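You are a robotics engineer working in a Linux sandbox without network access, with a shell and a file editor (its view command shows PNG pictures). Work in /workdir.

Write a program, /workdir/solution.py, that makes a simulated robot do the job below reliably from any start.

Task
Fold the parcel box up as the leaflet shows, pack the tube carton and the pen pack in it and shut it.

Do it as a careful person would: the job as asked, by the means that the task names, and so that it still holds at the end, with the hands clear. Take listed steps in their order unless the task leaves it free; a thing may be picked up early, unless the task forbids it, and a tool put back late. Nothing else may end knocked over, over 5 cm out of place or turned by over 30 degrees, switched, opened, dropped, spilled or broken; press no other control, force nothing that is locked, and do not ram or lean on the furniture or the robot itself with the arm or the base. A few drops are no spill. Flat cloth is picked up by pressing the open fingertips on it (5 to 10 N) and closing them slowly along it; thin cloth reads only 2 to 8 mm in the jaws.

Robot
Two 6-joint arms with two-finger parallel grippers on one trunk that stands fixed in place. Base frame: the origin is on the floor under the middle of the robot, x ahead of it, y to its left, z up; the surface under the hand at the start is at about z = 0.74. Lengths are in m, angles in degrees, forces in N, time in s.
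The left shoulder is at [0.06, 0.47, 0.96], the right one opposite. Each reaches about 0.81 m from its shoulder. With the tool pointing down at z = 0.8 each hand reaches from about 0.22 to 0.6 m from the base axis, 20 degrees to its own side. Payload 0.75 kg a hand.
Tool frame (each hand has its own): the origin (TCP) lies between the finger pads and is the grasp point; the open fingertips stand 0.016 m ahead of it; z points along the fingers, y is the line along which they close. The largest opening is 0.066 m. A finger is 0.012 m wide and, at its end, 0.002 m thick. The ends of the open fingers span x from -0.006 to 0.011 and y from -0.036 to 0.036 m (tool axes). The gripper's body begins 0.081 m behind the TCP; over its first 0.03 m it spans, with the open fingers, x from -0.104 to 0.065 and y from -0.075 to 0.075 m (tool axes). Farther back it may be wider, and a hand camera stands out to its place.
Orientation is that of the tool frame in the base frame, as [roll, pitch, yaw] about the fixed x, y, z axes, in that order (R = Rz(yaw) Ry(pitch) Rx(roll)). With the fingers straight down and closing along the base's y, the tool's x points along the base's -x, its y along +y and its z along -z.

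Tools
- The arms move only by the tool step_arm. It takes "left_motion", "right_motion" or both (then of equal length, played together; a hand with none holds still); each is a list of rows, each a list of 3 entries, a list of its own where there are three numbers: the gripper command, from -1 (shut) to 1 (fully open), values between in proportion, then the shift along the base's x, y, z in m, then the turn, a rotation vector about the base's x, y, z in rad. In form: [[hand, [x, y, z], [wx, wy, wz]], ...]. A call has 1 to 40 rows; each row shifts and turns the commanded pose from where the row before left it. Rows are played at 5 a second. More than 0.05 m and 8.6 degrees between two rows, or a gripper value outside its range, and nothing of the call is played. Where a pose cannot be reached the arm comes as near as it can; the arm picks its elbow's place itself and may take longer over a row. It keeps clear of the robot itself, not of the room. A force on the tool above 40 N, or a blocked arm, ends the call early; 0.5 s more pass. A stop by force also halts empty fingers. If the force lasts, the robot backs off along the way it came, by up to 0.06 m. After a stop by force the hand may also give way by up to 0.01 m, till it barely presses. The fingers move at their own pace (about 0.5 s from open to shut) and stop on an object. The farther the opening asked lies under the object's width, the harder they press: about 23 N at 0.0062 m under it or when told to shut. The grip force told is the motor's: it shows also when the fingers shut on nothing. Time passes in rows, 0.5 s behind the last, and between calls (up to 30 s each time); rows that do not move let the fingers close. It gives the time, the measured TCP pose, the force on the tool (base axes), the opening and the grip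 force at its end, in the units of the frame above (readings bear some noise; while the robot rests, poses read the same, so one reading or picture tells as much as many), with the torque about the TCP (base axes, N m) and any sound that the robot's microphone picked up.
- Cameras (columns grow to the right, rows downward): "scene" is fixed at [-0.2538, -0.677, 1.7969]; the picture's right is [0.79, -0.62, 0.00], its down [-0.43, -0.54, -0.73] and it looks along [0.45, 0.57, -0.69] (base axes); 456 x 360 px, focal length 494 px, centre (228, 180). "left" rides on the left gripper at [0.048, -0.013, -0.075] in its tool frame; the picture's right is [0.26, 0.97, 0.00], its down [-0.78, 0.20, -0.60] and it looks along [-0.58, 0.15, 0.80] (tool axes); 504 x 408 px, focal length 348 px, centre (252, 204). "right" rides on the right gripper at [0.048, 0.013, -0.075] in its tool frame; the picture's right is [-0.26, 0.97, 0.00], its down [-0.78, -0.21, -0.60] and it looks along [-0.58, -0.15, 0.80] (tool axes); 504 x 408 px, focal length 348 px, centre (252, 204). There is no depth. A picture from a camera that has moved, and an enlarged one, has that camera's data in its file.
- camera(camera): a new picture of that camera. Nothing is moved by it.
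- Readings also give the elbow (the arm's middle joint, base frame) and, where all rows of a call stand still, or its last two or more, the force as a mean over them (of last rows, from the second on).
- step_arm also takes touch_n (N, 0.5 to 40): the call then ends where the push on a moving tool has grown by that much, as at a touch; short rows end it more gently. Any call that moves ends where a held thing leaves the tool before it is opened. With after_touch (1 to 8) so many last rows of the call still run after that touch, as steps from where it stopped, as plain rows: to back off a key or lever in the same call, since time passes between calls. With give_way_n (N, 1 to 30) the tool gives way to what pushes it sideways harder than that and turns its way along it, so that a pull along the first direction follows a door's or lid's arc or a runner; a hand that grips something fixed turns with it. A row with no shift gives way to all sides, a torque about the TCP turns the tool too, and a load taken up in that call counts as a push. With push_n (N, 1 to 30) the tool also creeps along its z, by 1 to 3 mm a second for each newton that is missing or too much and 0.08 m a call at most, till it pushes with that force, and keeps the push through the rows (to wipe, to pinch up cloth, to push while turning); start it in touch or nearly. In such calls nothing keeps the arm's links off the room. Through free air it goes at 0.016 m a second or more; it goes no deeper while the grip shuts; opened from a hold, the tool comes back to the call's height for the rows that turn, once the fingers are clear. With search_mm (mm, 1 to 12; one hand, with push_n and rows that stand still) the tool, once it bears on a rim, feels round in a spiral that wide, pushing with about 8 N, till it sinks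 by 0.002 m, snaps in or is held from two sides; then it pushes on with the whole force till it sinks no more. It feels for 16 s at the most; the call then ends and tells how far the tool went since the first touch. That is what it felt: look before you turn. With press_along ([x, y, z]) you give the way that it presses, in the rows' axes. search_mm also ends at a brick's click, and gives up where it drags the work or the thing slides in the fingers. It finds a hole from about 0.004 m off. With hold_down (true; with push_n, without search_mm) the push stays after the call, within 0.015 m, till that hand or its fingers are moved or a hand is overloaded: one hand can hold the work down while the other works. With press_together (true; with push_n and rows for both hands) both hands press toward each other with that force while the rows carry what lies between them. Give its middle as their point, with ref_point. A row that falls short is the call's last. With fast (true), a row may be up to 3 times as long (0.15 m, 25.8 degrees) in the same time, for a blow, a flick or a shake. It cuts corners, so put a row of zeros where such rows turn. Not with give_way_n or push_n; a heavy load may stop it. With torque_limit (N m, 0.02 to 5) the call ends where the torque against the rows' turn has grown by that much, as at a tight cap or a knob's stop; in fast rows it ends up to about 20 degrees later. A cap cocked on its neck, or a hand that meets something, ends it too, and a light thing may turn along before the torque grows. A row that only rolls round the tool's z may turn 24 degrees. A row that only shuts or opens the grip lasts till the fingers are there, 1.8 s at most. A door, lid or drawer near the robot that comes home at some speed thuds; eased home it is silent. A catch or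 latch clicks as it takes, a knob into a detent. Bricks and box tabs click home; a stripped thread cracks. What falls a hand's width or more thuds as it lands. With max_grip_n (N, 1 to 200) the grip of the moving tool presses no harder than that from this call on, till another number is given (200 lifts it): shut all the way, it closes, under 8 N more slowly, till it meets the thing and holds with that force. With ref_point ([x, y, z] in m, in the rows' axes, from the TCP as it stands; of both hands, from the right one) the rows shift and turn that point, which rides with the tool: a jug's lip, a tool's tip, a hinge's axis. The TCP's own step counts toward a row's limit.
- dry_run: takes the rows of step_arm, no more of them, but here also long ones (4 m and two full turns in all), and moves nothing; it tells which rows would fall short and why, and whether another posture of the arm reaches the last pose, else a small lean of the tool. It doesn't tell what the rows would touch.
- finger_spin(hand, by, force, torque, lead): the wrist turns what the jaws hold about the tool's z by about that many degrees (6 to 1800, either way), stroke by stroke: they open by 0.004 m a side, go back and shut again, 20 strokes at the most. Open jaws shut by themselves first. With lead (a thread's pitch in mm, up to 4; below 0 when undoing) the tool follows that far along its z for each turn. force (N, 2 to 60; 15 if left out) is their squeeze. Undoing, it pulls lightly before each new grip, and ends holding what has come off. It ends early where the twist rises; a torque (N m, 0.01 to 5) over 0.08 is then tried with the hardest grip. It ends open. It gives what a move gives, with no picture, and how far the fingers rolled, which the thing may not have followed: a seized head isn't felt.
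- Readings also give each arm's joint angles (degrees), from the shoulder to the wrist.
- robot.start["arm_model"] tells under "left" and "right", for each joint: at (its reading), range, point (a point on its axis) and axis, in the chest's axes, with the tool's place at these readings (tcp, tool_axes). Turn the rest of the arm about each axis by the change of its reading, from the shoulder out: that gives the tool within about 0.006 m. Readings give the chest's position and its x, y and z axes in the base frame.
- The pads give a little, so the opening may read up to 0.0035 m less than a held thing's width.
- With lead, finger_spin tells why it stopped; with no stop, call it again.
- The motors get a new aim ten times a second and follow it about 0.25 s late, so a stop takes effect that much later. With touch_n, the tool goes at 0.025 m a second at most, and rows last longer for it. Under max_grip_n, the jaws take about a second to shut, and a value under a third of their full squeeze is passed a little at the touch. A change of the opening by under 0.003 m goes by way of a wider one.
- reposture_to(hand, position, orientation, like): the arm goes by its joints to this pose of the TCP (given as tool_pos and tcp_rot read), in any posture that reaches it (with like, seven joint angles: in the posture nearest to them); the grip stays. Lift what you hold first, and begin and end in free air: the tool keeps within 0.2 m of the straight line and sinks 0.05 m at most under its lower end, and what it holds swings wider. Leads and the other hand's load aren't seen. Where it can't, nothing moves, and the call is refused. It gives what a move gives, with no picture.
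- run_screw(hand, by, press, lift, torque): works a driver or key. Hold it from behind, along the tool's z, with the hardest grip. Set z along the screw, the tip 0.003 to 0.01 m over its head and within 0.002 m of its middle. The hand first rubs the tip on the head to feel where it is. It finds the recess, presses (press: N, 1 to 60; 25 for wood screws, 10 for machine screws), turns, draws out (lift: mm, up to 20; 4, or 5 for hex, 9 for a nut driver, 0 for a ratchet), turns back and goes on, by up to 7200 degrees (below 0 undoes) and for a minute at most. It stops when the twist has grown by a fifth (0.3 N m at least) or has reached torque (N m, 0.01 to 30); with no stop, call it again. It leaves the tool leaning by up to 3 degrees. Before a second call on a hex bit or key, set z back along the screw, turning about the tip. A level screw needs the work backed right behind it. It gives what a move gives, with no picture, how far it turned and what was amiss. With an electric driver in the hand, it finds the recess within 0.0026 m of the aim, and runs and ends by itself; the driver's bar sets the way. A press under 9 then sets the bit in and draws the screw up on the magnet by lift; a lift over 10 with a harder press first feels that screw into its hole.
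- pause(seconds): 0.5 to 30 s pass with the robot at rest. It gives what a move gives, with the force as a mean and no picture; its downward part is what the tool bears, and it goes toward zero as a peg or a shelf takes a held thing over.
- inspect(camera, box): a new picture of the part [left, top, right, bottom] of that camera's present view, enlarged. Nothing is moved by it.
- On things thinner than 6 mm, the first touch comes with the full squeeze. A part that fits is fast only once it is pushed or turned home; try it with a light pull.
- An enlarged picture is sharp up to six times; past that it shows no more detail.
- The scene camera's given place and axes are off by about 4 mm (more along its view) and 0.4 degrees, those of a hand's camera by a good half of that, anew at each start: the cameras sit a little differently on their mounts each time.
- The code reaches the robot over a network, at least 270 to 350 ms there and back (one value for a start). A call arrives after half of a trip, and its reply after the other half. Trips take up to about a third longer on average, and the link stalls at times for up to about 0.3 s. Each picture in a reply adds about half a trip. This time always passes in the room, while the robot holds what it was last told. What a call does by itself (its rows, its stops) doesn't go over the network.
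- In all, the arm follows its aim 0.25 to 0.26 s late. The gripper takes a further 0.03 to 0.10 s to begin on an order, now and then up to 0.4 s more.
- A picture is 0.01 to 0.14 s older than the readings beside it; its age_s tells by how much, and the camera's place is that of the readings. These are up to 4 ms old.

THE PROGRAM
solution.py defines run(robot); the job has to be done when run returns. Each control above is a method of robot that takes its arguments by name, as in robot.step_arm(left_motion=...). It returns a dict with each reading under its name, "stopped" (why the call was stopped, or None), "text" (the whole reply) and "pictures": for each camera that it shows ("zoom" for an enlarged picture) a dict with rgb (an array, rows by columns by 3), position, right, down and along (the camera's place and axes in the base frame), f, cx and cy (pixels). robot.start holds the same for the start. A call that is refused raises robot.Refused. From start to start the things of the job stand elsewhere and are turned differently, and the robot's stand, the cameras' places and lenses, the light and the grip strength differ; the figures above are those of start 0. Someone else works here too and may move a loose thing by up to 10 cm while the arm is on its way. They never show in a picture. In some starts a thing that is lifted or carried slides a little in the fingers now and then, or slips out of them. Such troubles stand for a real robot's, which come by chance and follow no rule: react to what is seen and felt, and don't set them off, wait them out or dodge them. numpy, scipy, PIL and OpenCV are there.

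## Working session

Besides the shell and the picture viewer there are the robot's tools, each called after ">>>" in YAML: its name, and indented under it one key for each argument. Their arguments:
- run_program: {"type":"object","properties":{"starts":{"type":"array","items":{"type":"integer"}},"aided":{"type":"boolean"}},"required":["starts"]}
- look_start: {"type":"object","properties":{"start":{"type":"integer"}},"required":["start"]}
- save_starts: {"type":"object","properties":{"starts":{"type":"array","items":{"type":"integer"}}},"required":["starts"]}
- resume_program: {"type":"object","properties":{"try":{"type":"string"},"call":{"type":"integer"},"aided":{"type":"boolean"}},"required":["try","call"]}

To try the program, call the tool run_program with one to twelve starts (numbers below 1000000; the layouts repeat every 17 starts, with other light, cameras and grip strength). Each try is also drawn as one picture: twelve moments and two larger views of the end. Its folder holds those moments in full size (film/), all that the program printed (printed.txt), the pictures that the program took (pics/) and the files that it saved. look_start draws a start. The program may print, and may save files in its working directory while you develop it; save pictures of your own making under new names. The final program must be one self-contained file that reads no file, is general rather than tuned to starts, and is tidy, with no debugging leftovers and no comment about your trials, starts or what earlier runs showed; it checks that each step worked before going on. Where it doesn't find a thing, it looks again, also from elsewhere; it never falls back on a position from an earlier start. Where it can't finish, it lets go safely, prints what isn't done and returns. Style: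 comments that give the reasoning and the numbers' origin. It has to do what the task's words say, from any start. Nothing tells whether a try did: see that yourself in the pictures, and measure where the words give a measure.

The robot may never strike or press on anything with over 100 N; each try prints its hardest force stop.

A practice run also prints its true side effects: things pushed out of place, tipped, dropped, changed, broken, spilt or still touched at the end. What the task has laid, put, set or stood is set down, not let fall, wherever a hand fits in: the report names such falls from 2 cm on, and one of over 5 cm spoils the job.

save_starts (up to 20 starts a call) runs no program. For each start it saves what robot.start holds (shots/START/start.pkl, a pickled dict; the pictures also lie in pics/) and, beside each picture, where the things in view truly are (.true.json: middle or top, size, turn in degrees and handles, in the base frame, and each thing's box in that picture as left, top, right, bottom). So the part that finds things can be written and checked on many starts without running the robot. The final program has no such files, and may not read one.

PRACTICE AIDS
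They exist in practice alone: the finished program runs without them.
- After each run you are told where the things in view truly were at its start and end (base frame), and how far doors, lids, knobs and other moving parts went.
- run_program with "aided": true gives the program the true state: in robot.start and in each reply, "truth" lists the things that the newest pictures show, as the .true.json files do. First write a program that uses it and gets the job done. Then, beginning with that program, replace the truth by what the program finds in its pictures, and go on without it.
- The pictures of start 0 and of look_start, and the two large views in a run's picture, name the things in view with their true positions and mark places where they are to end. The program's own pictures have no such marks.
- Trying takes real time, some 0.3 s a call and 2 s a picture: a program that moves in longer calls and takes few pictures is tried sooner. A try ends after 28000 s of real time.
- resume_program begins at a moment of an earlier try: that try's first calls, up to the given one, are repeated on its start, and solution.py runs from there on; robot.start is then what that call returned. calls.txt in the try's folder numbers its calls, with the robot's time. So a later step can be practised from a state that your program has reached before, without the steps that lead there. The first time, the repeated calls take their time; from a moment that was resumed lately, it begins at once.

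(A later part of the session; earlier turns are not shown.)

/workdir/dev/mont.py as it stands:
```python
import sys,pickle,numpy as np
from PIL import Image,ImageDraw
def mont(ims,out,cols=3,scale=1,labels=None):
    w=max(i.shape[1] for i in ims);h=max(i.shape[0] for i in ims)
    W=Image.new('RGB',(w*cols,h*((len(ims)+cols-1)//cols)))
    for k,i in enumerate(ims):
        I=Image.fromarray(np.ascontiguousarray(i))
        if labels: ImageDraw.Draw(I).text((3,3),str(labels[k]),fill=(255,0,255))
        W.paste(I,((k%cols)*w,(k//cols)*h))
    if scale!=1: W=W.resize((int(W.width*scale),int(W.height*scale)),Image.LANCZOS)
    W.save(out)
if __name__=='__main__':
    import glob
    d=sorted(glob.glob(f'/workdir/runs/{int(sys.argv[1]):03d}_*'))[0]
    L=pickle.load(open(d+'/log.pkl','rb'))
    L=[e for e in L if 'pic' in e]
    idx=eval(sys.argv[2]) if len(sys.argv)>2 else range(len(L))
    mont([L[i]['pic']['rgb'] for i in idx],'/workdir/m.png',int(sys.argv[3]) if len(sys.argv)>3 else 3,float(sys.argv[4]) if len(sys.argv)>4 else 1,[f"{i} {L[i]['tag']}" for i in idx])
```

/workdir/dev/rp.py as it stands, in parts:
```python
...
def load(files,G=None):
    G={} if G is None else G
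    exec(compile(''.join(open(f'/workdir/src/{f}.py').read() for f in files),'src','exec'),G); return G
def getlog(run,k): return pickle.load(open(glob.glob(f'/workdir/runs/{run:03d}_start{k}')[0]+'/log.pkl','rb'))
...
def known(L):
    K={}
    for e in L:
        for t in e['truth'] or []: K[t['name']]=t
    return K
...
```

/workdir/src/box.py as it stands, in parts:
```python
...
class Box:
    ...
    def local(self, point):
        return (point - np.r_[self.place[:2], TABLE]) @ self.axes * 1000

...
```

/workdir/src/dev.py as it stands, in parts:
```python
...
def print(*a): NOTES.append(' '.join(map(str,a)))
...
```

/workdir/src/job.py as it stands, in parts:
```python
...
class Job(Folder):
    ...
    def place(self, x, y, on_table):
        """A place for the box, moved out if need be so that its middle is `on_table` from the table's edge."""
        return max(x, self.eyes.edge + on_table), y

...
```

```bash
cd /workdir; f(){ cut -c1-250 | sed -E 's/(FBE|NBE|FFE|NFE|FS|NS|WT|IW)=[0-9na]* //g'; }; for s in 4 7; do echo "##### $s"; sed -n '/back up/,$p' runs/065_start$s/notes.txt | f | head -36; done
```

```text
##### 4
393 back up FW=89 BW=85 LID=31 FL=66 FaW=99 NW=86 @0.387,0.045,-270 r [  9.  -14.8 182.7] F[-2.7 -3.9  0.4] w65.8
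== 399 t=1068 folding the back wall, the wings and the flap: FW=89 BW=34 LID=13 FL=66 FaW=99 NW=86 @0.387,0.044,90 moved [-3.2  0.4  0.2] err [ 1.4 -1.6  0.4] sh 0.94 {'BW': 35}
403 glance pen pack 0.86 [-0.8  0.2] true [0.393, -0.41, 0.749] 180.0 err [-1.2 -1.2]
406 glance pen pack 0.74 [ 0.8 -0.8] true [0.393, -0.41, 0.749] 180.0 err [-0.4 -2. ]
411 picked pen pack FW=nan BW=34 LID=13 FL=66 FaW=99 NW=86 @0.387,0.044,-270 r [   4.1 -457.4    3. ] F[1.3 0.1 3.9] w38.3
416 carried pen pack True FW=89 BW=34 LID=13 FL=nan FaW=99 NW=86 @0.387,0.044,-270 r [  3.2 -41.2  59.1] F[0.2 2.1 0. ] w38.3
== 426 t=1132 packing: FW=89 BW=34 LID=13 FL=66 FaW=99 NW=86 @0.387,0.044,90 moved [ 0.1  0.1 -0.1] err [ 1.5 -1.5  0.3] sh 0.95 {}
430 glance pen pack 0.87 [ 2.2 -3. ] true [0.395, -0.409, 0.749] -180.0 err [-0.5 -1. ]
434 glance pen pack 0.73 [0. 0.] true [0.395, -0.409, 0.749] -180.0 err [-0.5 -1. ]
439 picked pen pack FW=nan BW=34 LID=13 FL=66 FaW=99 NW=86 @0.387,0.044,-270 r [   7.2 -453.9    5.1] F[ 1.3  1.3 10.1] w38.1
445 carried pen pack True FW=89 BW=34 LID=13 FL=nan FaW=99 NW=86 @0.387,0.044,-270 r [  2.4 -41.3  51. ] F[-1.8 -2.8  0.2] w38.1
== 453 t=1197 packing: FW=89 BW=34 LID=13 FL=66 FaW=99 NW=86 @0.387,0.044,90 moved [-0.3 -0.2  0. ] err [ 1.2 -1.7  0.4] sh 0.95 {}
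457 glance pen pack 0.86 [0. 0.] true [0.397, -0.409, 0.749] -180.0 err [-0.2 -1.4]
461 glance pen pack 0.73 [0. 0.] true [0.397, -0.409, 0.749] -180.0 err [-0.2 -1.4]
466 picked pen pack FW=nan BW=34 LID=13 FL=66 FaW=99 NW=86 @0.387,0.044,-270 r [   9.5 -454.3    3.4] F[1.8 1.  2.7] w38.1
471 carried pen pack True FW=89 BW=34 LID=13 FL=nan FaW=99 NW=86 @0.387,0.044,-270 r [  3.5 -42.1  59.7] F[1.1 1.8 0.3] w38.1
== 480 t=1260 packing: FW=89 BW=34 LID=13 FL=66 FaW=99 NW=86 @0.387,0.044,90 moved [0.  0.1 0. ] err [ 1.2 -1.5  0.4] sh 0.94 {}
484 glance pen pack 0.86 [-0.8 -0.8] true [0.401, -0.409, 0.749] -180.0 err [-0.8 -0.8]
487 glance pen pack 0.74 [ 0.  -0.8] true [0.401, -0.409, 0.749] -180.0 err [-0.8 -1.6]
492 picked pen pack FW=nan BW=34 LID=13 FL=66 FaW=99 NW=86 @0.387,0.044,-270 r [  13.3 -453.7    3.2] F[0.1 0.3 1.4] w38.0
498 carried pen pack True FW=89 BW=34 LID=13 FL=nan FaW=99 NW=86 @0.387,0.044,-270 r [  2.9 -42.5  51.2] F[-0.2  0.3  0.5] w38.0
== 507 t=1323 packing: FW=89 BW=34 LID=13 FL=66 FaW=99 NW=86 @0.387,0.044,90 moved [-0.  -0.2 -0. ] err [ 1.2 -1.7  0.3] sh 0.93 {}
Traceback (most recent call last):
  File "solution.py", line 1865, in run
    J.stage=name; step()
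                  ~~~~^^
  File "solution.py", line 1771, in pack_both
    self.pack(pack, self.middle())
    ~~~~~~~~~^^^^^^^^^^^^^^^^^^^^^
  File "solution.py", line 1715, in pack
    raise Trouble(f"the {pack.name} does not lie in the box")
<run_path>.Trouble: the pen pack does not lie in the box

END FW=89 BW=34 LID=13 FL=66 FaW=99 NW=86 @0.387,0.044,90
##### 7
456 back up FW=89 BW=87 LID=29 FL=64 FaW=98 NW=88 @0.384,0.045,-268 r [  9.8 -14.4 183.4] F[-1.7 -3.1  0.2] w66.2
== 462 t=1154 folding the back wall, the wings and the flap: FW=89 BW=35 LID=12 FL=64 FaW=98 NW=88 @0.385,0.044,91 moved [ 3.9 -1.5  0.4] err [ 7.5 -3.3 -0.2] sh 0.93 {'BW': 37}
467 glance pen pack 0.87 [0. 0.] true [0.387, -0.405, 0.749] 1.0 err [ 1.9 -3.5]
470 glance pen pack 0.73 [-0.8 -0.8] true [0.387, -0.405, 0.749] 1.0 err [ 1.1 -4.3]
475 picked pen pack FW=nan BW=35 LID=12 FL=64 FaW=98 NW=88 @0.385,0.044,-269 r [  -5.8 -453.5    4.3] F[-0.2  0.   3.9] w38.4
SOUND 476 0.0, 1.0, 0.0], [0.0, 0.0, 1.0]] heard: thud stopped in row 12 (right hand): the
STOPPED 476 stopped in row 12 (right hand): the held thing left the tool; the commanded pose is now th
479 carried pen pack False FW=89 BW=35 LID=12 FL=nan FaW=98 NW=nan @0.385,0.044,-269 r [  7.  -45.9  61.3] F[-4.3 -5.   0.2] w0.0
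== 484 t=1201 packing: FW=89 BW=35 LID=12 FL=64 FaW=98 NW=88 @0.385,0.044,91 moved [ 0.2 -0.3  0. ] err [ 7.7 -3.6 -0.2] sh 0.89 {}
490 glance pen pack 0.12 [0. 0.] true [0.391, -0.403, 0.749] 1.0 err [  1.7 402.7]
496 glance pen pack 0.89 [ 0.  -0.8] true [0.391, -0.403, 0.749] 1.0 err [ 1.2 -3.6]
501 glance pen pack 0.73 [0.8 0. ] true [0.391, -0.403, 0.749] 1.0 err [ 2.  -3.6]
506 picked pen pack FW=nan BW=35 LID=12 FL=64 FaW=98 NW=88 @0.385,0.044,-269 r [  -1.  -450.4    3. ] F[0.3 0.7 4.9] w38.4
512 carried pen pack True FW=89 BW=35 LID=12 FL=nan FaW=98 NW=nan @0.385,0.044,-269 r [  7.8 -44.1  50.6] F[0.4 0.8 0.8] w38.4
SOUND 513 0.0, 1.0, 0.0], [0.0, 0.0, 1.0]] heard: thud stopped in row 38 (right hand): the
STOPPED 513 stopped in row 38 (right hand): the held thing left the tool; the commanded pose is now th
== 522 t=1291 packing: FW=89 BW=35 LID=12 FL=64 FaW=98 NW=88 @0.385,0.044,91 moved [-0.   0.1 -0. ] err [ 7.7 -3.5 -0.2] sh 0.90 {}
526 glance pen pack 0.86 [-0.8  6.2] true [0.392, -0.397, 0.749] 5.0 err [ 1.6 -3.7]
528 glance pen pack 0.74 [-0.8 -0.6] true [0.392, -0.397, 0.749] 5.0 err [ 0.8 -4.3]
533 picked pen pack FW=nan BW=35 LID=12 FL=64 FaW=98 NW=88 @0.385,0.044,-269 r [   2.8 -445.1    4.8] F[-0.4  0.4  3.1] w38.1
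540 carried pen pack True FW=89 BW=35 LID=12 FL=nan FaW=98 NW=nan @0.385,0.044,-269 r [  6.8 -44.4  44. ] F[0.7 1.2 0.4] w38.1
== 550 t=1355 packing: FW=89 BW=35 LID=12 FL=64 FaW=98 NW=88 @0.385,0.044,91 moved [-0.2  0.2  0. ] err [ 7.5 -3.3 -0.2] sh 0.93 {}
554 glance pen pack 0.85 [-0.8 -0.6] true [0.39, -0.396, 0.749] 4.0 err [ 2.1 -3.9]
558 glance pen pack 0.74 [-0.8 -0.6] true [0.39, -0.396, 0.749] 4.0 err [ 1.3 -4.5]
563 picked pen pack FW=nan BW=35 LID=12 FL=64 FaW=98 NW=88 @0.385,0.044,-269 r [  -0.6 -445.6    5.5] F[-0.6 -1.   5.1] w38.2
571 carried pen pack True FW=89 BW=35 LID=12 FL=nan FaW=nan NW=88 @0.385,0.044,-269 r [  6.5 -44.8  35.5] F[0.6 0.5 0.4] w38.2
== 581 t=1422 packing: FW=89 BW=35 LID=12 FL=64 FaW=98 NW=88 @0.385,0.044,91 moved [0.  0.2 0. ] err [ 7.5 -3.1 -0.2] sh 0.92 {}
Traceback (most recent call last):
  File "solution.py", line 1865, in run
    J.stage=name; step()
                  ~~~~^^
  File "solution.py", line 1771, in pack_both
    self.pack(pack, self.middle())
    ~~~~~~~~~^^^^^^^^^^^^^^^^^^^^^
  File "solution.py", line 1715, in pack
    raise Trouble(f"the {pack.name} does not lie in the box")
```

```bash
cd /workdir; f(){ cut -c1-250 | sed -E 's/(FBE|NBE|FFE|NFE|FS|NS|WT|IW)=[0-9na]* //g'; }; for s in 2 10; do echo "##### $s"; sed -n '/back up/,$p' runs/065_start$s/notes.txt | f | head -50; done
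```

```text
##### 2
437 back up FW=89 BW=86 LID=31 FL=67 FaW=99 NW=93 @0.396,0.044,-269 r [ -1.  -13.3 183.1] F[-2.1 -3.  -0.4] w65.8
== 443 t=1133 folding the back wall, the wings and the flap: FW=89 BW=35 LID=13 FL=67 FaW=99 NW=93 @0.396,0.044,91 moved [1.3 0.2 0.1] err [-2.9 -2.6 -0.5] sh 0.95 {'BW': 33, 'NFE': 82}
447 glance pen pack 0.83 [0.  0.2] true [0.392, -0.411, 0.749] 180.0 err [-6.5 -0.8]
450 glance pen pack 0.73 [0. 0.] true [0.392, -0.411, 0.749] 180.0 err [-6.5 -0.8]
455 picked pen pack FW=nan BW=35 LID=13 FL=67 FaW=99 NW=93 @0.396,0.044,-269 r [ -19.2 -455.7    3.8] F[ 0.6 -0.   4.1] w38.3
461 carried pen pack True FW=89 BW=35 LID=13 FL=nan FaW=99 NW=nan @0.396,0.044,-269 r [ -3.5 -42.6  52.7] F[0.8 1.3 0.2] w38.3
== 470 t=1197 packing: FW=89 BW=35 LID=13 FL=67 FaW=99 NW=93 @0.396,0.044,91 moved [ 0.1  0.1 -0. ] err [-2.8 -2.6 -0.5] sh 0.96 {'NFE': 82}
474 glance pen pack 0.84 [0.8 0. ] true [0.394, -0.411, 0.749] -180.0 err [-6.3 -1.3]
478 glance pen pack 0.72 [0. 0.] true [0.394, -0.411, 0.749] -180.0 err [-6.3 -1.3]
483 picked pen pack FW=nan BW=35 LID=13 FL=67 FaW=99 NW=93 @0.396,0.044,-269 r [ -17.2 -456.1    5. ] F[ 1.6 -0.2  5.7] w38.2
492 carried pen pack False FW=89 BW=35 LID=13 FL=nan FaW=99 NW=nan @0.396,0.044,-269 r [ -2.3 -44.6  28.2] F[-0.3 -0.3  0.9] w38.2
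== 497 t=1252 packing: FW=89 BW=35 LID=13 FL=67 FaW=99 NW=93 @0.396,0.044,91 moved [-0.1  0.1  0. ] err [-2.9 -2.5 -0.5] sh 0.96 {'NFE': 82}
497 in box 0.74 [ 72.6 -69.3  73.  -69. ] [-23.  -24.3 -63.  -64.2] FW=89 BW=35 LID=13 FL=67 FaW=99 NW=93 @0.396,0.044,-269
501 glance tube carton 0.93 [0.8 0. ] true [0.39, 0.419, 0.749] -179.0 err [ 0.7 -1.8]
505 glance tube carton 0.81 [-0.8  0. ] true [0.39, 0.419, 0.749] -179.0 err [-0.1 -1.8]
510 picked tube carton FW=89 BW=nan LID=13 FL=67 FaW=nan NW=93 @0.396,0.044,-269 l [ -0.5 374.9   4.3] F[-1.2  0.1  2.9] w53.2
521 carried tube carton False FW=89 BW=35 LID=13 FL=nan FaW=nan NW=93 @0.396,0.044,-269 l [-4.1 17.3 12.3] F[-2.9  2.5  6. ] w53.3
== 526 t=1308 packing: FW=89 BW=35 LID=13 FL=67 FaW=99 NW=93 @0.396,0.044,91 moved [ 0.1 -0.1  0. ] err [-2.8 -2.6 -0.5] sh 0.96 {'NFE': 82}
526 in box 0.92 [ 42.4 -42.6  42.9 -42.1] [46.7 45.9 -8.3 -9.1] FW=89 BW=35 LID=13 FL=67 FaW=99 NW=93 @0.396,0.044,-269
533 49 FW=89 BW=91 LID=50 FL=67 FaW=99 NW=92 @0.397,0.043,-269 r [ -1.6 -11.6 107.4] F[-3.1 -3.   2.8] w0.1 l [-94.6  24.2  34.6] F[-0.6  1.5 15.5] w1.9
540 taken FW=89 BW=89 LID=69 FL=70 FaW=99 NW=92 @0.398,0.044,-269 r [-2.5  4.  85.7] F[-1.5 -0.7  0.5] w0.1 l [-3.  57.7 96.8] F[-0.2 -0.6  0.3] w38.1
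545 flap in FW=89 BW=88 LID=69 FL=112 FaW=99 NW=92 @0.397,0.044,-269 r [ -3.8 -85.4  36.1] F[-2.5 -4.3  2. ] w0.1 l [-3.1 41.8 86.7] F[-0.4  4.7  2.5] w38.8
546 80 FW=89 BW=89 LID=79 FL=115 FaW=99 NW=92 @0.396,0.044,-269 r [ -2.8 -84.6  35.9] F[-1.4 -5.   1.2] w0.1 l [-3.2 45.1 64.8] F[0.6 2.3 2.9] w38.7
547 eased FW=89 BW=88 LID=78 FL=91 FaW=99 NW=92 @0.395,0.050,-269 r [ -6.8 -86.   36.5] F[-1.3 -1.2  1.1] w0.1 l [-3.7 49.6 69.4] F[-2.5  1.   2.1] w57.4
STOPPED 548 stopped in row 10 (left hand): the force on the tool passed its limit at 43 N (the reading
548 TROUBLE stopped in row 10 (left hand): the force on the tool passed its limit at 43 N (the readings are from after the stop); the commanded pose is now the measured one FW=89 BW=86 LID=81 FL=88 FaW=99 NFE=9
== 556 t=1390 shutting the lid: FW=89 BW=86 LID=81 FL=88 FaW=99 NW=92 @0.395,0.051,91 moved [-1.1  7.   0.2] err [-2.9 -2.6 -0.3] sh 0.99 {'BW': 88, 'LID': 80, 'FL': 64, 'NFE': 82}
== 560 t=1398 shutting the lid: FW=89 BW=86 LID=81 FL=88 FaW=99 NW=92 @0.395,0.051,91 moved [-1.1  6.9  0.1] err [-2.9 -2.6 -0.4] sh 1.00 {'BW': 88, 'LID': 79, 'FL': 96, 'NFE': 82}
STOPPED 561 stopped in row 10 (left hand): the force on the tool passed its limit at 48 N (the reading
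561 TROUBLE stopped in row 10 (left hand): the force on the tool passed its limit at 48 N (the readings are from after the stop); the commanded pose is now the measured one FW=89 BW=86 LID=81 FL=88 FaW=99 NFE=90
== 569 t=1418 shutting the lid: FW=89 BW=86 LID=81 FL=88 FaW=99 NW=92 @0.407,0.038,92 moved [ 12.2 -13.1   0.5] err [-2.7 -2.8 -0.9] sh 0.98 {'FL': 96, 'NFE': 82, 'NBE': 82}
STOPPED 570 stopped in row 23 (left hand): the force on the tool passed its limit at 45 N (the reading
570 TROUBLE stopped in row 23 (left hand): the force on the tool passed its limit at 45 N (the readings are from after the stop); the commanded pose is now the measured one FW=89 BW=86 LID=81 FL=88 FaW=99 NFE=90
== 578 t=1439 shutting the lid: FW=89 BW=86 LID=81 FL=88 FaW=99 NW=92 @0.414,0.032,92 moved [ 6.8 -6.2  0.9] err [-2.9 -2.9  0. ] sh 0.99 {'FL': 96, 'NFE': 82, 'NBE': 82}
STOPPED 579 stopped in row 23 (left hand): the force on the tool passed its limit at 44 N (the reading
579 TROUBLE stopped in row 23 (left hand): the force on the tool passed its limit at 44 N (the readings are from after the stop); the commanded pose is now the measured one FW=89 BW=86 LID=81 FL=88 FaW=99 NFE=90
== 587 t=1460 shutting the lid: FW=89 BW=86 LID=81 FL=88 FaW=99 NW=92 @0.424,0.021,93 moved [ 10.4 -10.4   0.5] err [-2.5 -2.3 -0.5] sh 0.98 {'FL': 96, 'NFE': 82, 'NBE': 82}
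588 TROUBLE the left hand met something on its way FW=89 BW=86 LID=81 FL=88 FaW=99 NW=92 @0.424,0.021,-267 l [-93.9   3.9  74.8] F[-3.7 -0.7 27.1] w40.1 r [ -38.5 -269.6  234.4] F[ 0.2 -0.1  1. ] 
== 595 t=1478 shutting the lid: FW=89 BW=86 LID=81 FL=88 FaW=99 NW=92 @0.424,0.021,93 moved [-0.1 -0.1  0.1] err [-2.6 -2.4 -0.4] sh 0.98 {'BW': 88, 'LID': 80, 'FL': 96, 'NFE': 82, 'NBE': 82}
== 599 t=1485 shutting the lid: FW=89 BW=86 LID=81 FL=88 FaW=99 NW=92 @0.424,0.021,93 moved [-0.2 -0.2  0. ] err [-2.6 -2.5 -0.5] sh 0.99 {'BW': 88, 'LID': 80, 'FL': 96, 'NFE': 82}
STOPPED 600 stopped in row 10 (left hand): the force on the tool passed its limit at 44 N (the reading
600 TROUBLE stopped in row 10 (left hand): the force on the tool passed its limit at 44 N (the readings are from after the stop); the commanded pose is now the measured one FW=89 BW=86 LID=81 FL=88 FaW=98 NFE=90
== 608 t=1506 shutting the lid: FW=89 BW=86 LID=81 FL=88 FaW=98 NW=92 @0.440,0.005,94 moved [ 15.5 -15.8   0.5] err [-3.1 -2.3 -0.9] sh 0.99 {'FL': 96, 'NFE': 82}
STOPPED 609 stopped in row 23 (left hand): the force on the tool passed its limit at 45 N (the reading
609 TROUBLE stopped in row 23 (left hand): the force on the tool passed its limit at 45 N (the readings are from after the stop); the commanded pose is now the measured one FW=89 BW=86 LID=81 FL=88 FaW=98 NFE=90
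== 617 t=1527 shutting the lid: FW=89 BW=86 LID=81 FL=88 FaW=98 NW=92 @0.450,-0.004,95 moved [10.  -9.2  1. ] err [-3.1 -2.5 -0.9] sh 0.99 {'FL': 96, 'NFE': 82}
STOPPED 618 stopped in row 23 (left hand): the force on the tool passed its limit at 48 N (the reading
618 TROUBLE stopped in row 23 (left hand): the force on the tool passed its limit at 48 N (the readings are from after the stop); the commanded pose is now the measured one FW=89 BW=86 LID=81 FL=88 FaW=98 NFE=90
== 626 t=1548 shutting the lid: FW=89 BW=86 LID=81 FL=88 FaW=98 NW=92 @0.464,-0.017,95 moved [ 13.5 -13.9   0.7] err [-3.6 -3.4 -0.2] sh 0.99 {'FL': 96}
627 TROUBLE the left hand met something on its way FW=89 BW=86 LID=81 FL=88 FaW=98 NW=92 @0.464,-0.017,-265 l [-97.6   6.2  75.8] F[-1.  -2.2 22.8] w40.2 r [ -45.8 -264.4  233.2] F[-1.1 -0.2  0.6]
##### 10
372 back up FW=89 BW=91 LID=24 FL=66 FaW=98 NW=92 @0.398,0.045,-270 r [  0.1 -16.6 181.5] F[-3.7 -4.1 -0.4] w65.7
== 378 t=1004 folding the back wall, the wings and the flap: FW=89 BW=38 LID=8 FL=66 FaW=98 NW=92 @0.398,0.044,90 moved [2.3 0.6 0.4] err [-2.9 -2.6  0.3] sh 0.96 {'BW': 37}
382 glance pen pack 0.85 [0. 0.] true [0.394, -0.406, 0.749] 0.0 err [-4.8 -2.9]
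386 glance pen pack 0.72 [0. 0.] true [0.394, -0.406, 0.749] 0.0 err [-4.8 -2.9]
391 picked pen pack FW=nan BW=38 LID=8 FL=66 FaW=98 NW=92 @0.398,0.044,-270 r [ -11.3 -452.4    3.1] F[ 0.6 -0.   2. ] w37.9
397 carried pen pack True FW=89 BW=38 LID=8 FL=66 FaW=98 NW=92 @0.398,0.044,-270 r [ -3.1 -45.   43.5] F[0.5 1.2 1.9] w37.9
== 406 t=1069 packing: FW=89 BW=38 LID=8 FL=66 FaW=98 NW=92 @0.398,0.044,90 moved [-0.1  0.1 -0. ] err [-3.  -2.6  0.3] sh 0.95 {}
410 glance pen pack 0.87 [ 1.4 -1.6] true [0.395, -0.406, 0.749] 0.0 err [-4.6 -2.4]
413 glance pen pack 0.72 [0. 0.] true [0.395, -0.406, 0.749] 0.0 err [-4.6 -2.4]
418 picked pen pack FW=nan BW=38 LID=8 FL=66 FaW=98 NW=92 @0.398,0.044,-270 r [  -6.6 -452.7    5.1] F[1.2 0.3 3.4] w38.2
429 carried pen pack False FW=89 BW=38 LID=8 FL=66 FaW=98 NW=92 @0.398,0.044,-270 r [ -2.4 -45.2   9.2] F[-0.1  2.1  4.4] w38.2
== 433 t=1123 packing: FW=89 BW=38 LID=8 FL=66 FaW=98 NW=92 @0.398,0.045,90 moved [ 0.2 -0.2  0.1] err [-2.7 -3.7  0.3] sh 0.94 {}
433 in box 0.82 [-71.8  70.2 -72.3  69.7] [-65.  -63.4 -25.  -23.4] FW=89 BW=38 LID=8 FL=66 FaW=98 NW=92 @0.398,0.045,-270
439 glance tube carton 0.90 [0.8 0. ] true [0.357, 0.44, 0.749] -118.0 err [-0.8 -2. ]
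443 glance tube carton 0.79 [0.8 0.8] true [0.357, 0.44, 0.749] -118.0 err [ 0.  -1.2]
448 picked tube carton FW=89 BW=nan LID=8 FL=66 FaW=nan NW=92 @0.398,0.045,-270 l [-43.1 393.4   5.1] F[-0.9 -1.3  7. ] w53.2
457 carried tube carton False FW=89 BW=38 LID=8 FL=nan FaW=98 NW=nan @0.398,0.045,-270 l [-2.1 15.7  8.3] F[0.1 1.8 6. ] w53.2
== 462 t=1179 packing: FW=89 BW=38 LID=8 FL=66 FaW=98 NW=92 @0.398,0.045,90 moved [-0.1 -0.   0. ] err [-2.8 -3.8  0.3] sh 0.96 {}
462 in box 0.93 [ 43.1 -41.9  43.7 -41.3] [46.8 45.8 -8.2 -9.2] FW=89 BW=38 LID=8 FL=66 FaW=98 NW=92 @0.398,0.045,-270
471 49 FW=89 BW=91 LID=49 FL=66 FaW=97 NW=92 @0.397,0.045,-269 r [ -0.1 -15.  108. ] F[-2.5 -3.9  2. ] w0.0 l [-93.3  23.7  34.9] F[ 0.2 -1.  10.6] w1.8
480 taken FW=89 BW=90 LID=68 FL=70 FaW=97 NW=92 @0.398,0.044,-270 r [-0.8  3.5 86.6] F[-0.9 -1.2  0.9] w0.0 l [-6.3 61.1 92.2] F[ 3.  -0.6  0.5] w38.0
485 flap in FW=89 BW=90 LID=69 FL=111 FaW=97 NW=92 @0.399,0.044,-270 r [ -0.4 -85.7  38.4] F[-1.9 -5.2  0.4] w0.0 l [-4.7 43.1 83.3] F[-2.7  3.8  1. ] w38.5
486 80 FW=89 BW=90 LID=79 FL=111 FaW=97 NW=92 @0.399,0.044,-270 r [ -0.4 -85.4  38.3] F[-2.4 -5.8  1.4] w0.0 l [-5.6 46.8 61.1] F[-0.5  3.5  2.6] w38.5
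487 eased FW=89 BW=88 LID=80 FL=93 FaW=97 NW=92 @0.397,0.052,-270 r [ -4.7 -88.2  38.5] F[-0.7 -1.  -0.4] w0.0 l [-5.8 47.6 66.4] F[-2.1  0.1  2. ] w57.3
489 home FW=90 BW=88 LID=88 FL=91 FaW=97 NW=92 @0.397,0.052,-270 r [ -4.4 -87.3  38.6] F[-0.5  0.2  0.6] w0.0 l [-5.3 52.1 50.6] F[-4.1  3.4 21.9] w57.2
490 top off FW=89 BW=87 LID=89 FL=89 FaW=97 NW=92 @0.397,0.053,-270 r [ -4.4 -88.2  38.6] F[-0.2 -1.5  0.2] w0.0 l [-4.5 55.2 81.1] F[ 1.   0.2 -1.9] w57.0
491 back off FW=89 BW=87 LID=89 FL=89 FaW=97 NW=92 @0.397,0.053,-270 r [  -2.  -131.7   50.8] F[ 3.3  1.8 -2.2] w0.0 l [-4.1 54.9 81.9] F[ 0.3 -0.2 -2.5] w57.0
== 495 t=1271 shutting the lid: FW=89 BW=87 LID=89 FL=89 FaW=97 NW=92 @0.397,0.053,90 moved [-1.4  9.1 -0.5] err [-3.2 -2.7 -0.2] sh 1.00 {'BW': 88, 'LID': 88, 'FL': 99}
END FW=89 BW=87 LID=89 FL=89 FaW=97 NW=92 @0.397,0.053,90
```

```bash
cd /workdir/dev; cat > k2.py <<'E'
from rp import *
G=load(['core','box','sight','calib','fold','job','dev']); Box=G['Box']
np.set_printoptions(precision=1,suppress=True,linewidth=220)
run=int(sys.argv[1])
for k in map(int,sys.argv[2].split(',')):
    L=getlog(run,k); lim=int(sys.argv[3]) if len(sys.argv)>3 else 1e9
    K=known([e for e in L if e.get('n',0)<=lim]); b=G['truth_box']({'truth':list(K.values())})
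    for n in 'pen pack','tube carton':
        t=K[n]; print(k,n,b.local(np.array(t['centre'])),(t['yaw']-np.degrees(b.place[2])+180)%180-90,{a:v for a,v in t.items() if a not in('centre','yaw','name','box')})
E
python3 k2.py 65 2 547;python3 k2.py 65 2,5,8,10; python3 k1.py 65 2 545 550 BW,LID,FL,FaW,NW 2; python3 k1.py 65 4 411 416 BW 2 | cut -c70-;  python3 k1.py 65 7 475 477 BW 2 | cut -c70-; python3 k1.py 65 7 507 514 BW 2 | cut -c70-; python3 k1.py 65 10 418 429 BW 2 | cut -c70-;python3 k1.py 65 2 484 492 BW 2 | cut -c70-
```

```text
2 pen pack [  2.2 -45.   12. ] 0.0 {'size': [0.142, 0.04, 0.018], 'tilt': 0, 'foot_top_z': [0.743, 0.761]}
2 tube carton [ 0.3 19.  12. ] 1.0 {'size': [0.085, 0.055, 0.019], 'tilt': 0, 'foot_top_z': [0.743, 0.762]}
2 pen pack [  2.  -46.3  12. ] 0.0 {'size': [0.142, 0.04, 0.018], 'tilt': 0, 'foot_top_z': [0.743, 0.761]}
2 tube carton [-1.4 18.2 12. ] 1.0 {'size': [0.085, 0.055, 0.019], 'tilt': 0, 'foot_top_z': [0.743, 0.762]}
5 pen pack [  0.2 -44.   12. ] 0.0 {'size': [0.142, 0.04, 0.018], 'tilt': 0, 'foot_top_z': [0.743, 0.761]}
5 tube carton [ 2.4 22.  12. ] -1.0 {'size': [0.085, 0.055, 0.019], 'tilt': 0, 'foot_top_z': [0.743, 0.762]}
8 pen pack [ -3.8 -43.9  12. ] -1.0 {'size': [0.142, 0.04, 0.018], 'tilt': 0, 'foot_top_z': [0.743, 0.761]}
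8 tube carton [ 7.4 22.9 12. ] -1.0 {'size': [0.085, 0.055, 0.019], 'tilt': 0, 'foot_top_z': [0.743, 0.762]}
10 pen pack [ -0. -45.  12.] 0.0 {'size': [0.142, 0.04, 0.018], 'tilt': 0, 'foot_top_z': [0.743, 0.761]}
10 tube carton [ 1. 18. 12.] 0.0 {'size': [0.085, 0.055, 0.019], 'tilt': 0, 'foot_top_z': [0.743, 0.762]}
#### 2
545 BW88 LID69 FL112 FaW99 NW92 @397,44 [-0.3 44.4 86.7] L25 F[-0.4  4.7  2.5] w38.8 g1 [ -1.  -82.8  36.1] L-45 F[-2.5 -4.3  2. ] w0.1 g20 
546 BW89 LID79 FL115 FaW99 NW92 @396,44 [-0.4 47.7 64.8] L25 F[0.6 2.3 2.9] w38.7 g2 [ -0.  -82.   35.9] L-45 F[-1.4 -5.   1.2] w0.1 g20 
547 BW88 LID78 FL91 FaW99 NW92 @395,50 [-0.9 52.2 69.4] L8 F[-2.5  1.   2.1] w57.4 g1 [ -4.  -83.4  36.5] L-45 F[-1.3 -1.2  1.1] w0.1 g20 
548 BW86 LID81 FL88 FaW99 NW92 @396,49 [-0.5 50.2 67.8] L10 F[-1.4  1.5  3.2] w57.2 g0 [ -2.6 -84.2  36.6] L-45 F[0.2 0.1 0.1] w0.1 g20 
549 BW86 LID81 FL88 FaW99 NW92 @396,49 [-0.  51.7 66.8] L10 F[ 0.7 -1.3  4. ] w65.8 g0 [ -2.7 -84.2  36.6] L-45 F[ 0.3  0.4 -0.1] w0.1 g20 
550 BW86 LID81 FL88 FaW99 NW92 @395,51 [ -0.5  60.4 120.8] L9 F[ 0.7 -0.3 -1.8] w65.7 g0 [ -1.8 -86.2  36.5] L-45 F[-0.3 -0.3  0.2] w0.1 g20 

 [   2.7 -455.8    3. ] L0 F[1.3 0.1 3.9] w38.3 g33 
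 [  1.4 -44.1  54.5] L1 F[-2.5 -4.7  0.4] w38.3 g33 
 [  1.6 -40.7  55. ] L0 F[ 2.9  2.6 -1.8] w38.3 g33 
 [ -1.1 -45.3  58.3] L1 F[ 3.3  3.5 -1.4] w38.3 g33 
 [  2.5 -39.   65.2] L-0 F[-1.  -0.9 -1.9] w38.3 g33 
 1.7 -39.6  59.1] L-1 F[0.2 2.1 0. ] w38.3 g33 

 [ -13.2 -450.     4.3] L0 F[-0.2  0.   3.9] w38.4 g27 
 [  14.1 -412.5  204.1] L0 F[2.8 1.  0.7] w0.0 g21 
0 [ -1.6 -46.6  54.4] L1 F[-2.6 -5.   0.6] w0.0 g21 

0 [  2.  -42.7  52.1] L1 F[-3.1 -4.5 -0.2] w38.4 g27 
  1.5 -42.6  53.1] L1 F[ 2.8  4.8 -3. ] w38.4 g27 
 -1.7 -42.8  59.7] L0 F[ 4.3  5.6 -2.5] w38.4 g27 
  0.3 -40.9  64. ] L0 F[-0.6  0.  -0.7] w38.4 g27 
0 [  0.4 -40.4  58.2] L-0 F[ 0.4 -0.4 -0.3] w38.4 g27 
  0.2 -40.4  50.6] L-0 F[0.4 0.8 0.8] w38.4 g27 
0 [ -15.3 -444.2   45.1] L-1 F[ 0.1 -0.2 -2.3] w0.1 g21 
  -9.4 -443.4   32.8] L-1 F[-1.2 -0.2  1.6] w0.1 g21 

 [  -3.6 -450.2    5.1] L-0 F[1.2 0.3 3.4] w38.2 g30 
 [ -0.4 -43.8  52.7] L1 F[-4.2 -4.3  0.1] w38.2 g31 
 [ -0.2 -42.2  54.7] L1 F[ 4.9  7.2 -2.4] w38.2 g31 
 [  0.8 -41.3  64.2] L0 F[-0.1 -0.8 -1. ] w38.2 g30 
 [ -0.6 -41.6  58.1] L0 F[ 4.3  7.8 -1.7] w38.2 g30 
 [ -0.2 -41.9  51.8] L-0 F[1.  1.4 1.1] w38.2 g30 
 [  0.7 -40.5  47.9] L-0 F[0.  0.8 0. ] w38.2 g31 
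 [  0.3 -41.2  40.9] L-0 F[0.8 0.8 0.2] w38.2 g31 
 [  0.5 -41.1  33.3] L-1 F[0.1 1.4 1.9] w38.2 g32 
 0.3 -41.2  25.7] L-0 F[ 1.6 -0.6  0.5] w38.2 g30 
 1.1 -41.6  17.5] L-0 F[1.7 0.5 1.2] w38.2 g31 
 0.6 -42.6   9.2] L-1 F[-0.1  2.1  4.4] w38.2 g30 

 1.9 -43.   53.7] L1 F[-3.8 -5.2  0.5] w38.2 g26 
 [  0.8 -42.2  53.1] L1 F[ 5.1  7.1 -1.9] w38.2 g26 
 [ -1.3 -41.9  59.9] L0 F[ 4.8  5.6 -1.8] w38.2 g25 
 [  0.7 -42.5  60.8] L0 F[ 2.6  4.7 -1.7] w38.2 g26 
 [  0.6 -42.2  54.5] L-0 F[0.7 2.8 0.2] w38.2 g26 
 [  0.5 -42.3  49.8] L-0 F[-1.  -1.2  0.8] w38.2 g26 
 [ -0.2 -43.4  40.2] L-0 F[-3.5 -5.2 -0.2] w38.2 g26 
 [ -0.7 -44.1  32.7] L0 F[-2.9 -4.9  0.5] w38.2 g26 
 [  0.5 -42.1  28.2] L-0 F[-0.3 -0.3  0.9] w38.2 g26 
```

```bash
cd /workdir; f(){ cut -c1-270 | sed -E 's/(FBE|NBE|FFE|NFE|FS|NS|WT|IW|FW)=[0-9na]* //g'; }; for s in 4 7 8 15 10; do echo "##### $s"; sed -n '/seated/,/back up/p' runs/065_start$s/notes.txt | f | grep -E "^==| 156 |insisted|TROUB|over" | sed 's/folding the back wall, the wings and the flap//' | awk '/ 156 /{k=2} /^==/||/TROU/||/over/||k>0{print; k--}'; done
```

```text
##### 4
== 280 t=768 : @0.406,0.159,90 moved [ 1.9 -1.8 -0.3] err [ 0.9 -0.8 -0.3] sh 0.99 {}
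== 299 t=818 : BW=7 LID=3 @0.407,0.161,91 moved [1.4 1.4 0.9] err [ 1.3 -1.3 -0.4] sh 0.97 {'BW': 9}
317 156 BW=6 NW=156 @0.414,0.159,89 l [ -34.3 -204.     3.7] F[ 2.3  9.8 30.3] w0.0 r [ -70.6 -243.5   11.4] F[-5.2 -0.7  6.3] w0.0
318   insisted [ -67.5 -243.    17. ] [ 2.8  0.  -6.4] BW=6 NW=158 @0.414,0.159,89 l [ -34.1 -204.     3.7] F[ 0.7 11.  31.5] w0.0 r [ -68.7 -243.8   11.5] F[-3.1 -1.1  4.5] w0.0
== 324 t=877 : BW=6 NW=87 @0.414,0.160,89 moved [ 6.8 -1.  -2. ] err [ 1.4 -1.8 -0.3] sh 0.99 {'NW': 85}
== 328 t=884 : BW=6 NW=87 @0.414,0.160,89 moved [ 6.9 -1.2 -1.9] err [ 1.5 -2.  -0.3] sh 0.99 {'NW': 84}
== 337 t=905 : BW=5 NW=87 @0.359,0.161,90 moved [ 0.3 -0.6 -0.4] err [ 1.3 -1.6 -0.4] sh 1.00 {}
350 156 BW=5 FaW=172 NW=87 @0.358,0.160,-270 l [  35.5 -204.8    3.4] F[-6.3  1.9 23.3] w0.1 r [  58.6 -243.3    8.5] F[ 2.  -0.   5.9] w0.1
352   insisted [  67.5 -243.    17. ] [-0.   0.  -6.4] BW=5 FaW=172 NW=87 @0.358,0.160,-270 l [  35.6 -204.8    3.4] F[-5.8  2.4 22.6] w0.1 r [  58.7 -243.4    8.4] F[-1.3  0.   7.3] w0.1
== 358 t=956 : BW=5 FaW=99 NW=87 @0.358,0.161,90 moved [-1.2 -0.2  0.2] err [ 1.5 -2.1 -0.2] sh 0.99 {'FaW': 97}
366 over BW=5 FL=131 FaW=99 NW=87 @0.359,0.160,90 r [   0.1 -266.8   18.5] F[ 0.1 -4.3  5.8] w0.0
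== 372 t=998 : BW=5 FL=67 FaW=99 NW=87 @0.359,0.161,90 moved [ 0.4  0.2 -0.2] err [ 0.9 -1.8 -0.4] sh 0.99 {'FL': 67}
== 376 t=1005 : BW=5 FL=67 FaW=99 NW=87 @0.359,0.161,90 moved [ 0.4  0.2 -0.1] err [ 0.9 -1.9 -0.3] sh 0.98 {'FL': 65}
== 384 t=1025 : BW=5 FL=67 FaW=99 NW=87 @0.391,0.044,90 moved [1.6 2.  0.2] err [ 0.6 -2.   0.2] sh 1.00 {}
##### 7
== 345 t=859 : @0.395,0.163,90 moved [-0.8 -0.1 -0.4] err [ 9.2 -3.1 -0.4] sh 0.87 {}
== 364 t=909 : BW=7 LID=2 @0.398,0.165,91 moved [2.8 1.3 1. ] err [ 9.  -3.8 -0.4] sh 0.88 {'BW': 9}
381 156 BW=6 NW=150 @0.403,0.163,90 l [ -27.8 -205.4    2.6] F[ 3.1 12.1 32.6] w0.0 r [ -67.4 -246.2   12.1] F[-5.  -0.9  6. ] w0.0
383   insisted [ -67.5 -243.    17. ] [ 4.7  0.  -6.4] BW=6 NW=158 @0.403,0.163,90 l [ -27.8 -205.5    2.6] F[ 1.6 13.  32.7] w0.0 r [ -59.9 -251.2   12.3] F[-2.6 -1.1  4.3] w0.0
== 389 t=966 : BW=6 NW=88 @0.403,0.164,90 moved [ 4.5 -1.1 -1.5] err [ 8.9 -4.  -0.9] sh 0.87 {'NW': 88}
== 398 t=989 : BW=6 NW=88 @0.355,0.163,91 moved [ 3.5 -0.1  0.4] err [ 8.5 -3.1 -0.6] sh 0.87 {}
412 156 BW=6 FaW=170 NW=88 @0.354,0.162,-269 l [  43.8 -207.2    2.7] F[-6.2  6.1 28.8] w0.1 r [  65.5 -245.8    8.7] F[2.1 0.8 3.3] w0.0
414   insisted [  67.5 -243.    17. ] [-0.  -0.  -6.4] BW=6 FaW=172 NW=88 @0.354,0.162,-269 l [  43.9 -207.3    2.7] F[-6.8  5.  27.3] w0.1 r [  64.9 -246.3    8.1] F[-0.9  0.2  4.1] w0.0
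== 420 t=1041 : BW=6 FaW=98 NW=88 @0.354,0.162,91 moved [-0.5 -0.3  0.1] err [ 9.1 -2.9 -0.5] sh 0.91 {'FaW': 96}
429 over BW=6 FL=128 FaW=98 NW=88 @0.354,0.163,-269 r [   8.  -270.5   18.5] F[-1.2 -4.4  4.8] w0.0
== 435 t=1084 : BW=6 FL=65 FaW=98 NW=88 @0.354,0.164,91 moved [-0.3  1.6 -0.3] err [ 8.9 -3.4 -0.8] sh 0.91 {'FL': 67}
== 439 t=1090 : BW=6 FL=65 FaW=98 NW=88 @0.354,0.164,91 moved [-0.1  1.2 -0.3] err [ 9.  -3.7 -0.8] sh 0.93 {'FL': 65}
== 448 t=1112 : BW=6 FL=65 FaW=98 NW=88 @0.381,0.045,91 moved [-1.4  2.1  0.4] err [ 7.6 -2.9 -0.6] sh 0.99 {}
##### 8
== 304 t=801 : @0.398,0.161,90 moved [-2.6  0.8 -0.1] err [ 4.4 -0.2 -0.1] sh 1.00 {}
== 324 t=852 : BW=8 @0.398,0.164,91 moved [0.2 3.4 0.9] err [ 4.6  0.1 -0.2] sh 0.99 {'BW': 8}
343 156 BW=7 NW=154 @0.404,0.162,89 l [ -28.2 -200.9    4.1] F[ 0.4 11.7 31.3] w0.0 r [ -67.2 -243.1   11.7] F[-4.7 -1.   6.1] w0.0
345   insisted [ -67.5 -243.    17. ] [ 5.   0.1 -6.4] BW=7 NW=163 @0.404,0.162,89 l [ -28.2 -201.     4.1] F[ 0.6 12.1 33.3] w0.0 r [ -59.  -249.9   10.9] F[-2.1 -0.8  3.2] w0.0
== 351 t=912 : BW=7 NW=90 @0.404,0.163,89 moved [ 5.7 -1.  -1.5] err [ 5.2 -0.2  0.2] sh 1.00 {'NW': 87}
== 360 t=935 : BW=7 NW=90 @0.354,0.163,90 moved [-0.9  3.1  0.4] err [5.1 0.1 0.4] sh 0.99 {}
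374 156 BW=7 FaW=167 NW=89 @0.353,0.162,-269 l [  39.8 -204.2    4.2] F[-8.2  6.4 27.2] w0.0 r [  67.4 -243.    11.2] F[2.3 0.7 4.5] w0.0
377   insisted [  67.5 -243.    17. ] [-0.   0.  -6.4] BW=7 FaW=170 NW=89 @0.353,0.162,-269 l [  39.9 -204.3    4.2] F[-7.8  6.8 26.9] w0.0 r [  66.7 -243.4    9.8] F[0.3 0.6 3.3] w0.0
== 383 t=989 : BW=7 FaW=98 NW=89 @0.353,0.163,91 moved [-2.1  0.4  0.3] err [ 4.7 -0.2 -0.2] sh 0.98 {'FaW': 95}
392 over BW=7 FL=140 FaW=98 NW=89 @0.353,0.163,-269 r [   2.4 -266.7   15.6] F[-1.1 -5.4  5.3] w0.1
== 398 t=1032 : BW=7 FL=71 FaW=98 NW=89 @0.353,0.164,91 moved [ 0.1  0.8 -0.3] err [ 4.8 -0.5 -0.5] sh 0.98 {'FL': 66, 'NFE': 82}
== 402 t=1039 : BW=7 FL=71 FaW=98 NW=89 @0.353,0.164,91 moved [-0.   0.6 -0.2] err [ 4.7 -0.6 -0.5] sh 0.97 {'FL': 69}
== 410 t=1059 : BW=7 FL=71 FaW=98 NW=89 @0.394,0.043,91 moved [8.2 2.3 1. ] err [ 4.2 -0.7  0. ] sh 0.94 {}
== 420 t=1082 : BW=7 FL=71 FaW=98 NW=89 @0.390,0.042,91 moved [3.7 1.  0.8] err [ 3.7 -1.  -0.2] sh 0.91 {}
##### 15
== 316 t=821 : @0.400,-0.158,-90 moved [-2.   2.1 -0.1] err [ 3.   0.1 -0.1] sh 1.00 {}
== 335 t=871 : BW=7 @0.400,-0.160,-91 moved [ 0.9 -2.1 -0.7] err [ 4.  -0.   0.2] sh 0.97 {'BW': 8}
342 TROUBLE stopped in row 3 (left hand): the force on the tool passed its limit at 40 N (the readings are from after the stop); the commanded pose is now the measured one BW=6 NW=44 @0.410,-0.162,-90 l [-112.6
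== 350 t=909 : BW=6 NW=22 @0.409,-0.164,-90 moved [ 8.6 -3.9  0.5] err [ 3.6  0.1 -0.3] sh 0.97 {'NW': 5}
== 354 t=916 : BW=6 NW=22 @0.409,-0.164,-90 moved [ 8.6 -4.   0.4] err [ 3.6  0.  -0.4] sh 0.98 {'NW': 9}
== 362 t=933 : BW=5 NW=22 @0.403,-0.159,-91 moved [ 1.   1.4 -0.9] err [3.  0.4 0.1] sh 0.96 {'NW': 10}
381 156 BW=5 NW=153 @0.403,-0.158,-91 r [ -32.1 -202.3    3.4] F[ 1.2 13.3 32.8] w0.0 l [ -70.3 -241.2   11.3] F[-4.9 -0.7  6.2] w0.0
383   insisted [ -67.5 -243.    17. ] [ 4.5 -0.1 -6.4] BW=5 NW=162 @0.403,-0.158,-91 r [ -32.2 -202.4    3.7] F[ 0.7 14.3 33.9] w0.0 l [ -61.9 -248.1   10.9] F[-1.7  0.   4.2] w0.0
== 389 t=993 : BW=5 NW=89 @0.403,-0.158,-90 moved [ 0.  -0.   0.2] err [ 3.5  0.2 -0.7] sh 0.99 {'NW': 88}
== 398 t=1016 : BW=5 NW=89 @0.358,-0.161,-90 moved [ 2.2 -0.5 -0.7] err [ 4.2  0.5 -0.7] sh 0.99 {}
416 156 BW=6 FaW=168 NW=89 @0.358,-0.160,-90 r [  42.5 -205.3    3.4] F[-5.6  3.1 25.1] w0.0 l [  66.8 -242.1   11.1] F[2.3 1.5 3.2] w0.0
418   insisted [  67.5 -243.    17. ] [-0.   0.  -6.4] BW=6 FaW=169 NW=89 @0.358,-0.160,-90 r [  42.6 -205.3    3.4] F[-5.9  3.  24.6] w0.0 l [  66.  -242.5   10. ] F[-1.3  0.9  3. ] w0.0
== 424 t=1073 : BW=6 FaW=97 NW=89 @0.358,-0.161,-90 moved [-0.3  0.4  0.2] err [ 4.2  1.2 -0.5] sh 0.98 {'FaW': 96}
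432 over BW=6 FL=135 FaW=97 NW=89 @0.359,-0.159,-90 l [   6.7 -265.4   17.8] F[ 0.  -2.6  6.4] w0.1
== 438 t=1114 : BW=6 FL=68 FaW=97 NW=89 @0.359,-0.160,-90 moved [1.2 0.9 0.4] err [ 4.4  1.1 -0.2] sh 0.98 {'FL': 85}
== 446 t=1137 : BW=6 FL=68 FaW=97 NW=89 @0.386,-0.040,-90 moved [ 0.2  0.4 -0.2] err [ 4.2  0.4 -0.2] sh 0.96 {'FL': 85}
##### 10
== 264 t=714 : @0.402,0.161,90 moved [-5.3 -1.9 -0.6] err [-2.3 -2.9 -0.6] sh 1.00 {}
== 281 t=761 : BW=8 @0.405,0.162,90 moved [2.  1.5 0.9] err [-3.4 -2.4  0.3] sh 0.98 {'BW': 8}
297 156 BW=7 NW=148 @0.409,0.160,89 l [ -35.1 -203.8    2.9] F[ 3.1  9.5 30.3] w0.2 r [ -74.  -245.1   13.9] F[-5.6 -1.1  5.9] w0.0
301   insisted [ -67.5 -243.    17. ] [ 1.6  0.  -6.4] BW=7 NW=160 @0.409,0.160,89 l [ -35.2 -203.9    2.9] F[ 2.4 10.2 31.8] w0.2 r [ -66.1 -247.9   12.9] F[-1.  -0.4  3.4] w0.0
== 307 t=820 : BW=7 NW=92 @0.409,0.161,89 moved [ 3.8 -0.7 -1.3] err [-3.3 -2.5  0.1] sh 0.99 {'NW': 89}
== 315 t=841 : BW=7 NW=92 @0.364,0.163,90 moved [ 0.7 -0.   0.3] err [-3.3 -3.   0.3] sh 0.99 {}
329 156 BW=7 FaW=169 NW=92 @0.361,0.163,-269 l [  30.2 -207.5    2.9] F[-5.9  4.7 24.9] w0.0 r [  54.7 -246.4   11. ] F[2.9 1.2 3.2] w0.1
331   insisted [  67.5 -243.    17. ] [-0.  -0.  -6.4] BW=7 FaW=170 NW=92 @0.361,0.163,-269 l [  30.2 -207.6    2.9] F[-6.6  4.3 24.3] w0.0 r [  54.2 -246.8    9.9] F[-1.1  0.9  3.8] w0.1
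== 337 t=893 : BW=7 FaW=98 NW=92 @0.361,0.164,91 moved [-2.6  1.5  0.2] err [-2.7 -2.9 -0.5] sh 0.99 {'FaW': 95}
346 over BW=7 FL=131 FaW=98 NW=92 @0.362,0.164,-270 r [   0.1 -267.    20.2] F[-1.6 -3.2  4.8] w0.0
== 352 t=936 : BW=7 FL=66 FaW=98 NW=92 @0.362,0.165,90 moved [ 0.7  0.9 -0.5] err [-3. -3.  0.] sh 0.99 {'FL': 40}
== 356 t=943 : BW=7 FL=66 FaW=98 NW=92 @0.362,0.165,90 moved [ 0.8  1.1 -0.4] err [-2.8 -2.8  0.1] sh 0.99 {'FL': 65}
== 364 t=963 : BW=7 FL=66 FaW=98 NW=92 @0.396,0.044,90 moved [ 2.8  0.8 -0.1] err [-3.2 -3.2 -0.1] sh 0.99 {}
```

```bash
cd /workdir; cat runs/065_start3/notes.txt | head -8 | cut -c1-300; cd dev; cat > c4.py <<'E'
from rp import *
import cv2
G=load(['core','box','sight','calib']); k=int(sys.argv[2]); L=getlog(int(sys.argv[1]),k)
P=[e for e in L if 'pic' in e][:8]
ims=[e['pic']['rgb'] for e in P]; print([(e['n'],e['cam']) for e in P])
cv2.imwrite('/workdir/m.png',np.vstack([np.hstack([cv2.resize(i,None,fx=.8,fy=.8) for i in ims[j:j+4]]) for j in (0,4)])[...,::-1])
E
python3 c4.py 65 3
```

```text
calibration 9 [0.6 0.6 0.3 0.8 0.6 1.1 1.1 1.5 1.3] [array([-0. ,  0.1, -0.1, -1.6,  1.2,  0.3]), array([-0., -0.,  0.,  0., -0.,  0.])]
calibration 9 [0.7 0.6 0.5 0.7 0.8 0.8 1.3 1.4 1.1] [array([-0. ,  0.1, -0.1, -1.6,  1.2,  0.3]), array([-0., -0.,  0.,  0.,  0., -0.])]
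calibration 9 [0.6 0.6 0.6 0.7 0.8 1.2 1.2 1.5 1. ] [array([ 0. ,  0.1, -0.1, -1.6,  1.2,  0.3]), array([-0.,  0., -0., -0., -0., -0.])]
Traceback (most recent call last):
  File "solution.py", line 1865, in run
    J.stage=name; step()
                  ~~~~^^
  File "solution.py", line 1720, in prepare
[(2, 'left'), (3, 'right'), (5, 'left'), (6, 'right'), (8, 'left'), (9, 'right'), (12, 'left'), (13, 'right')]
```

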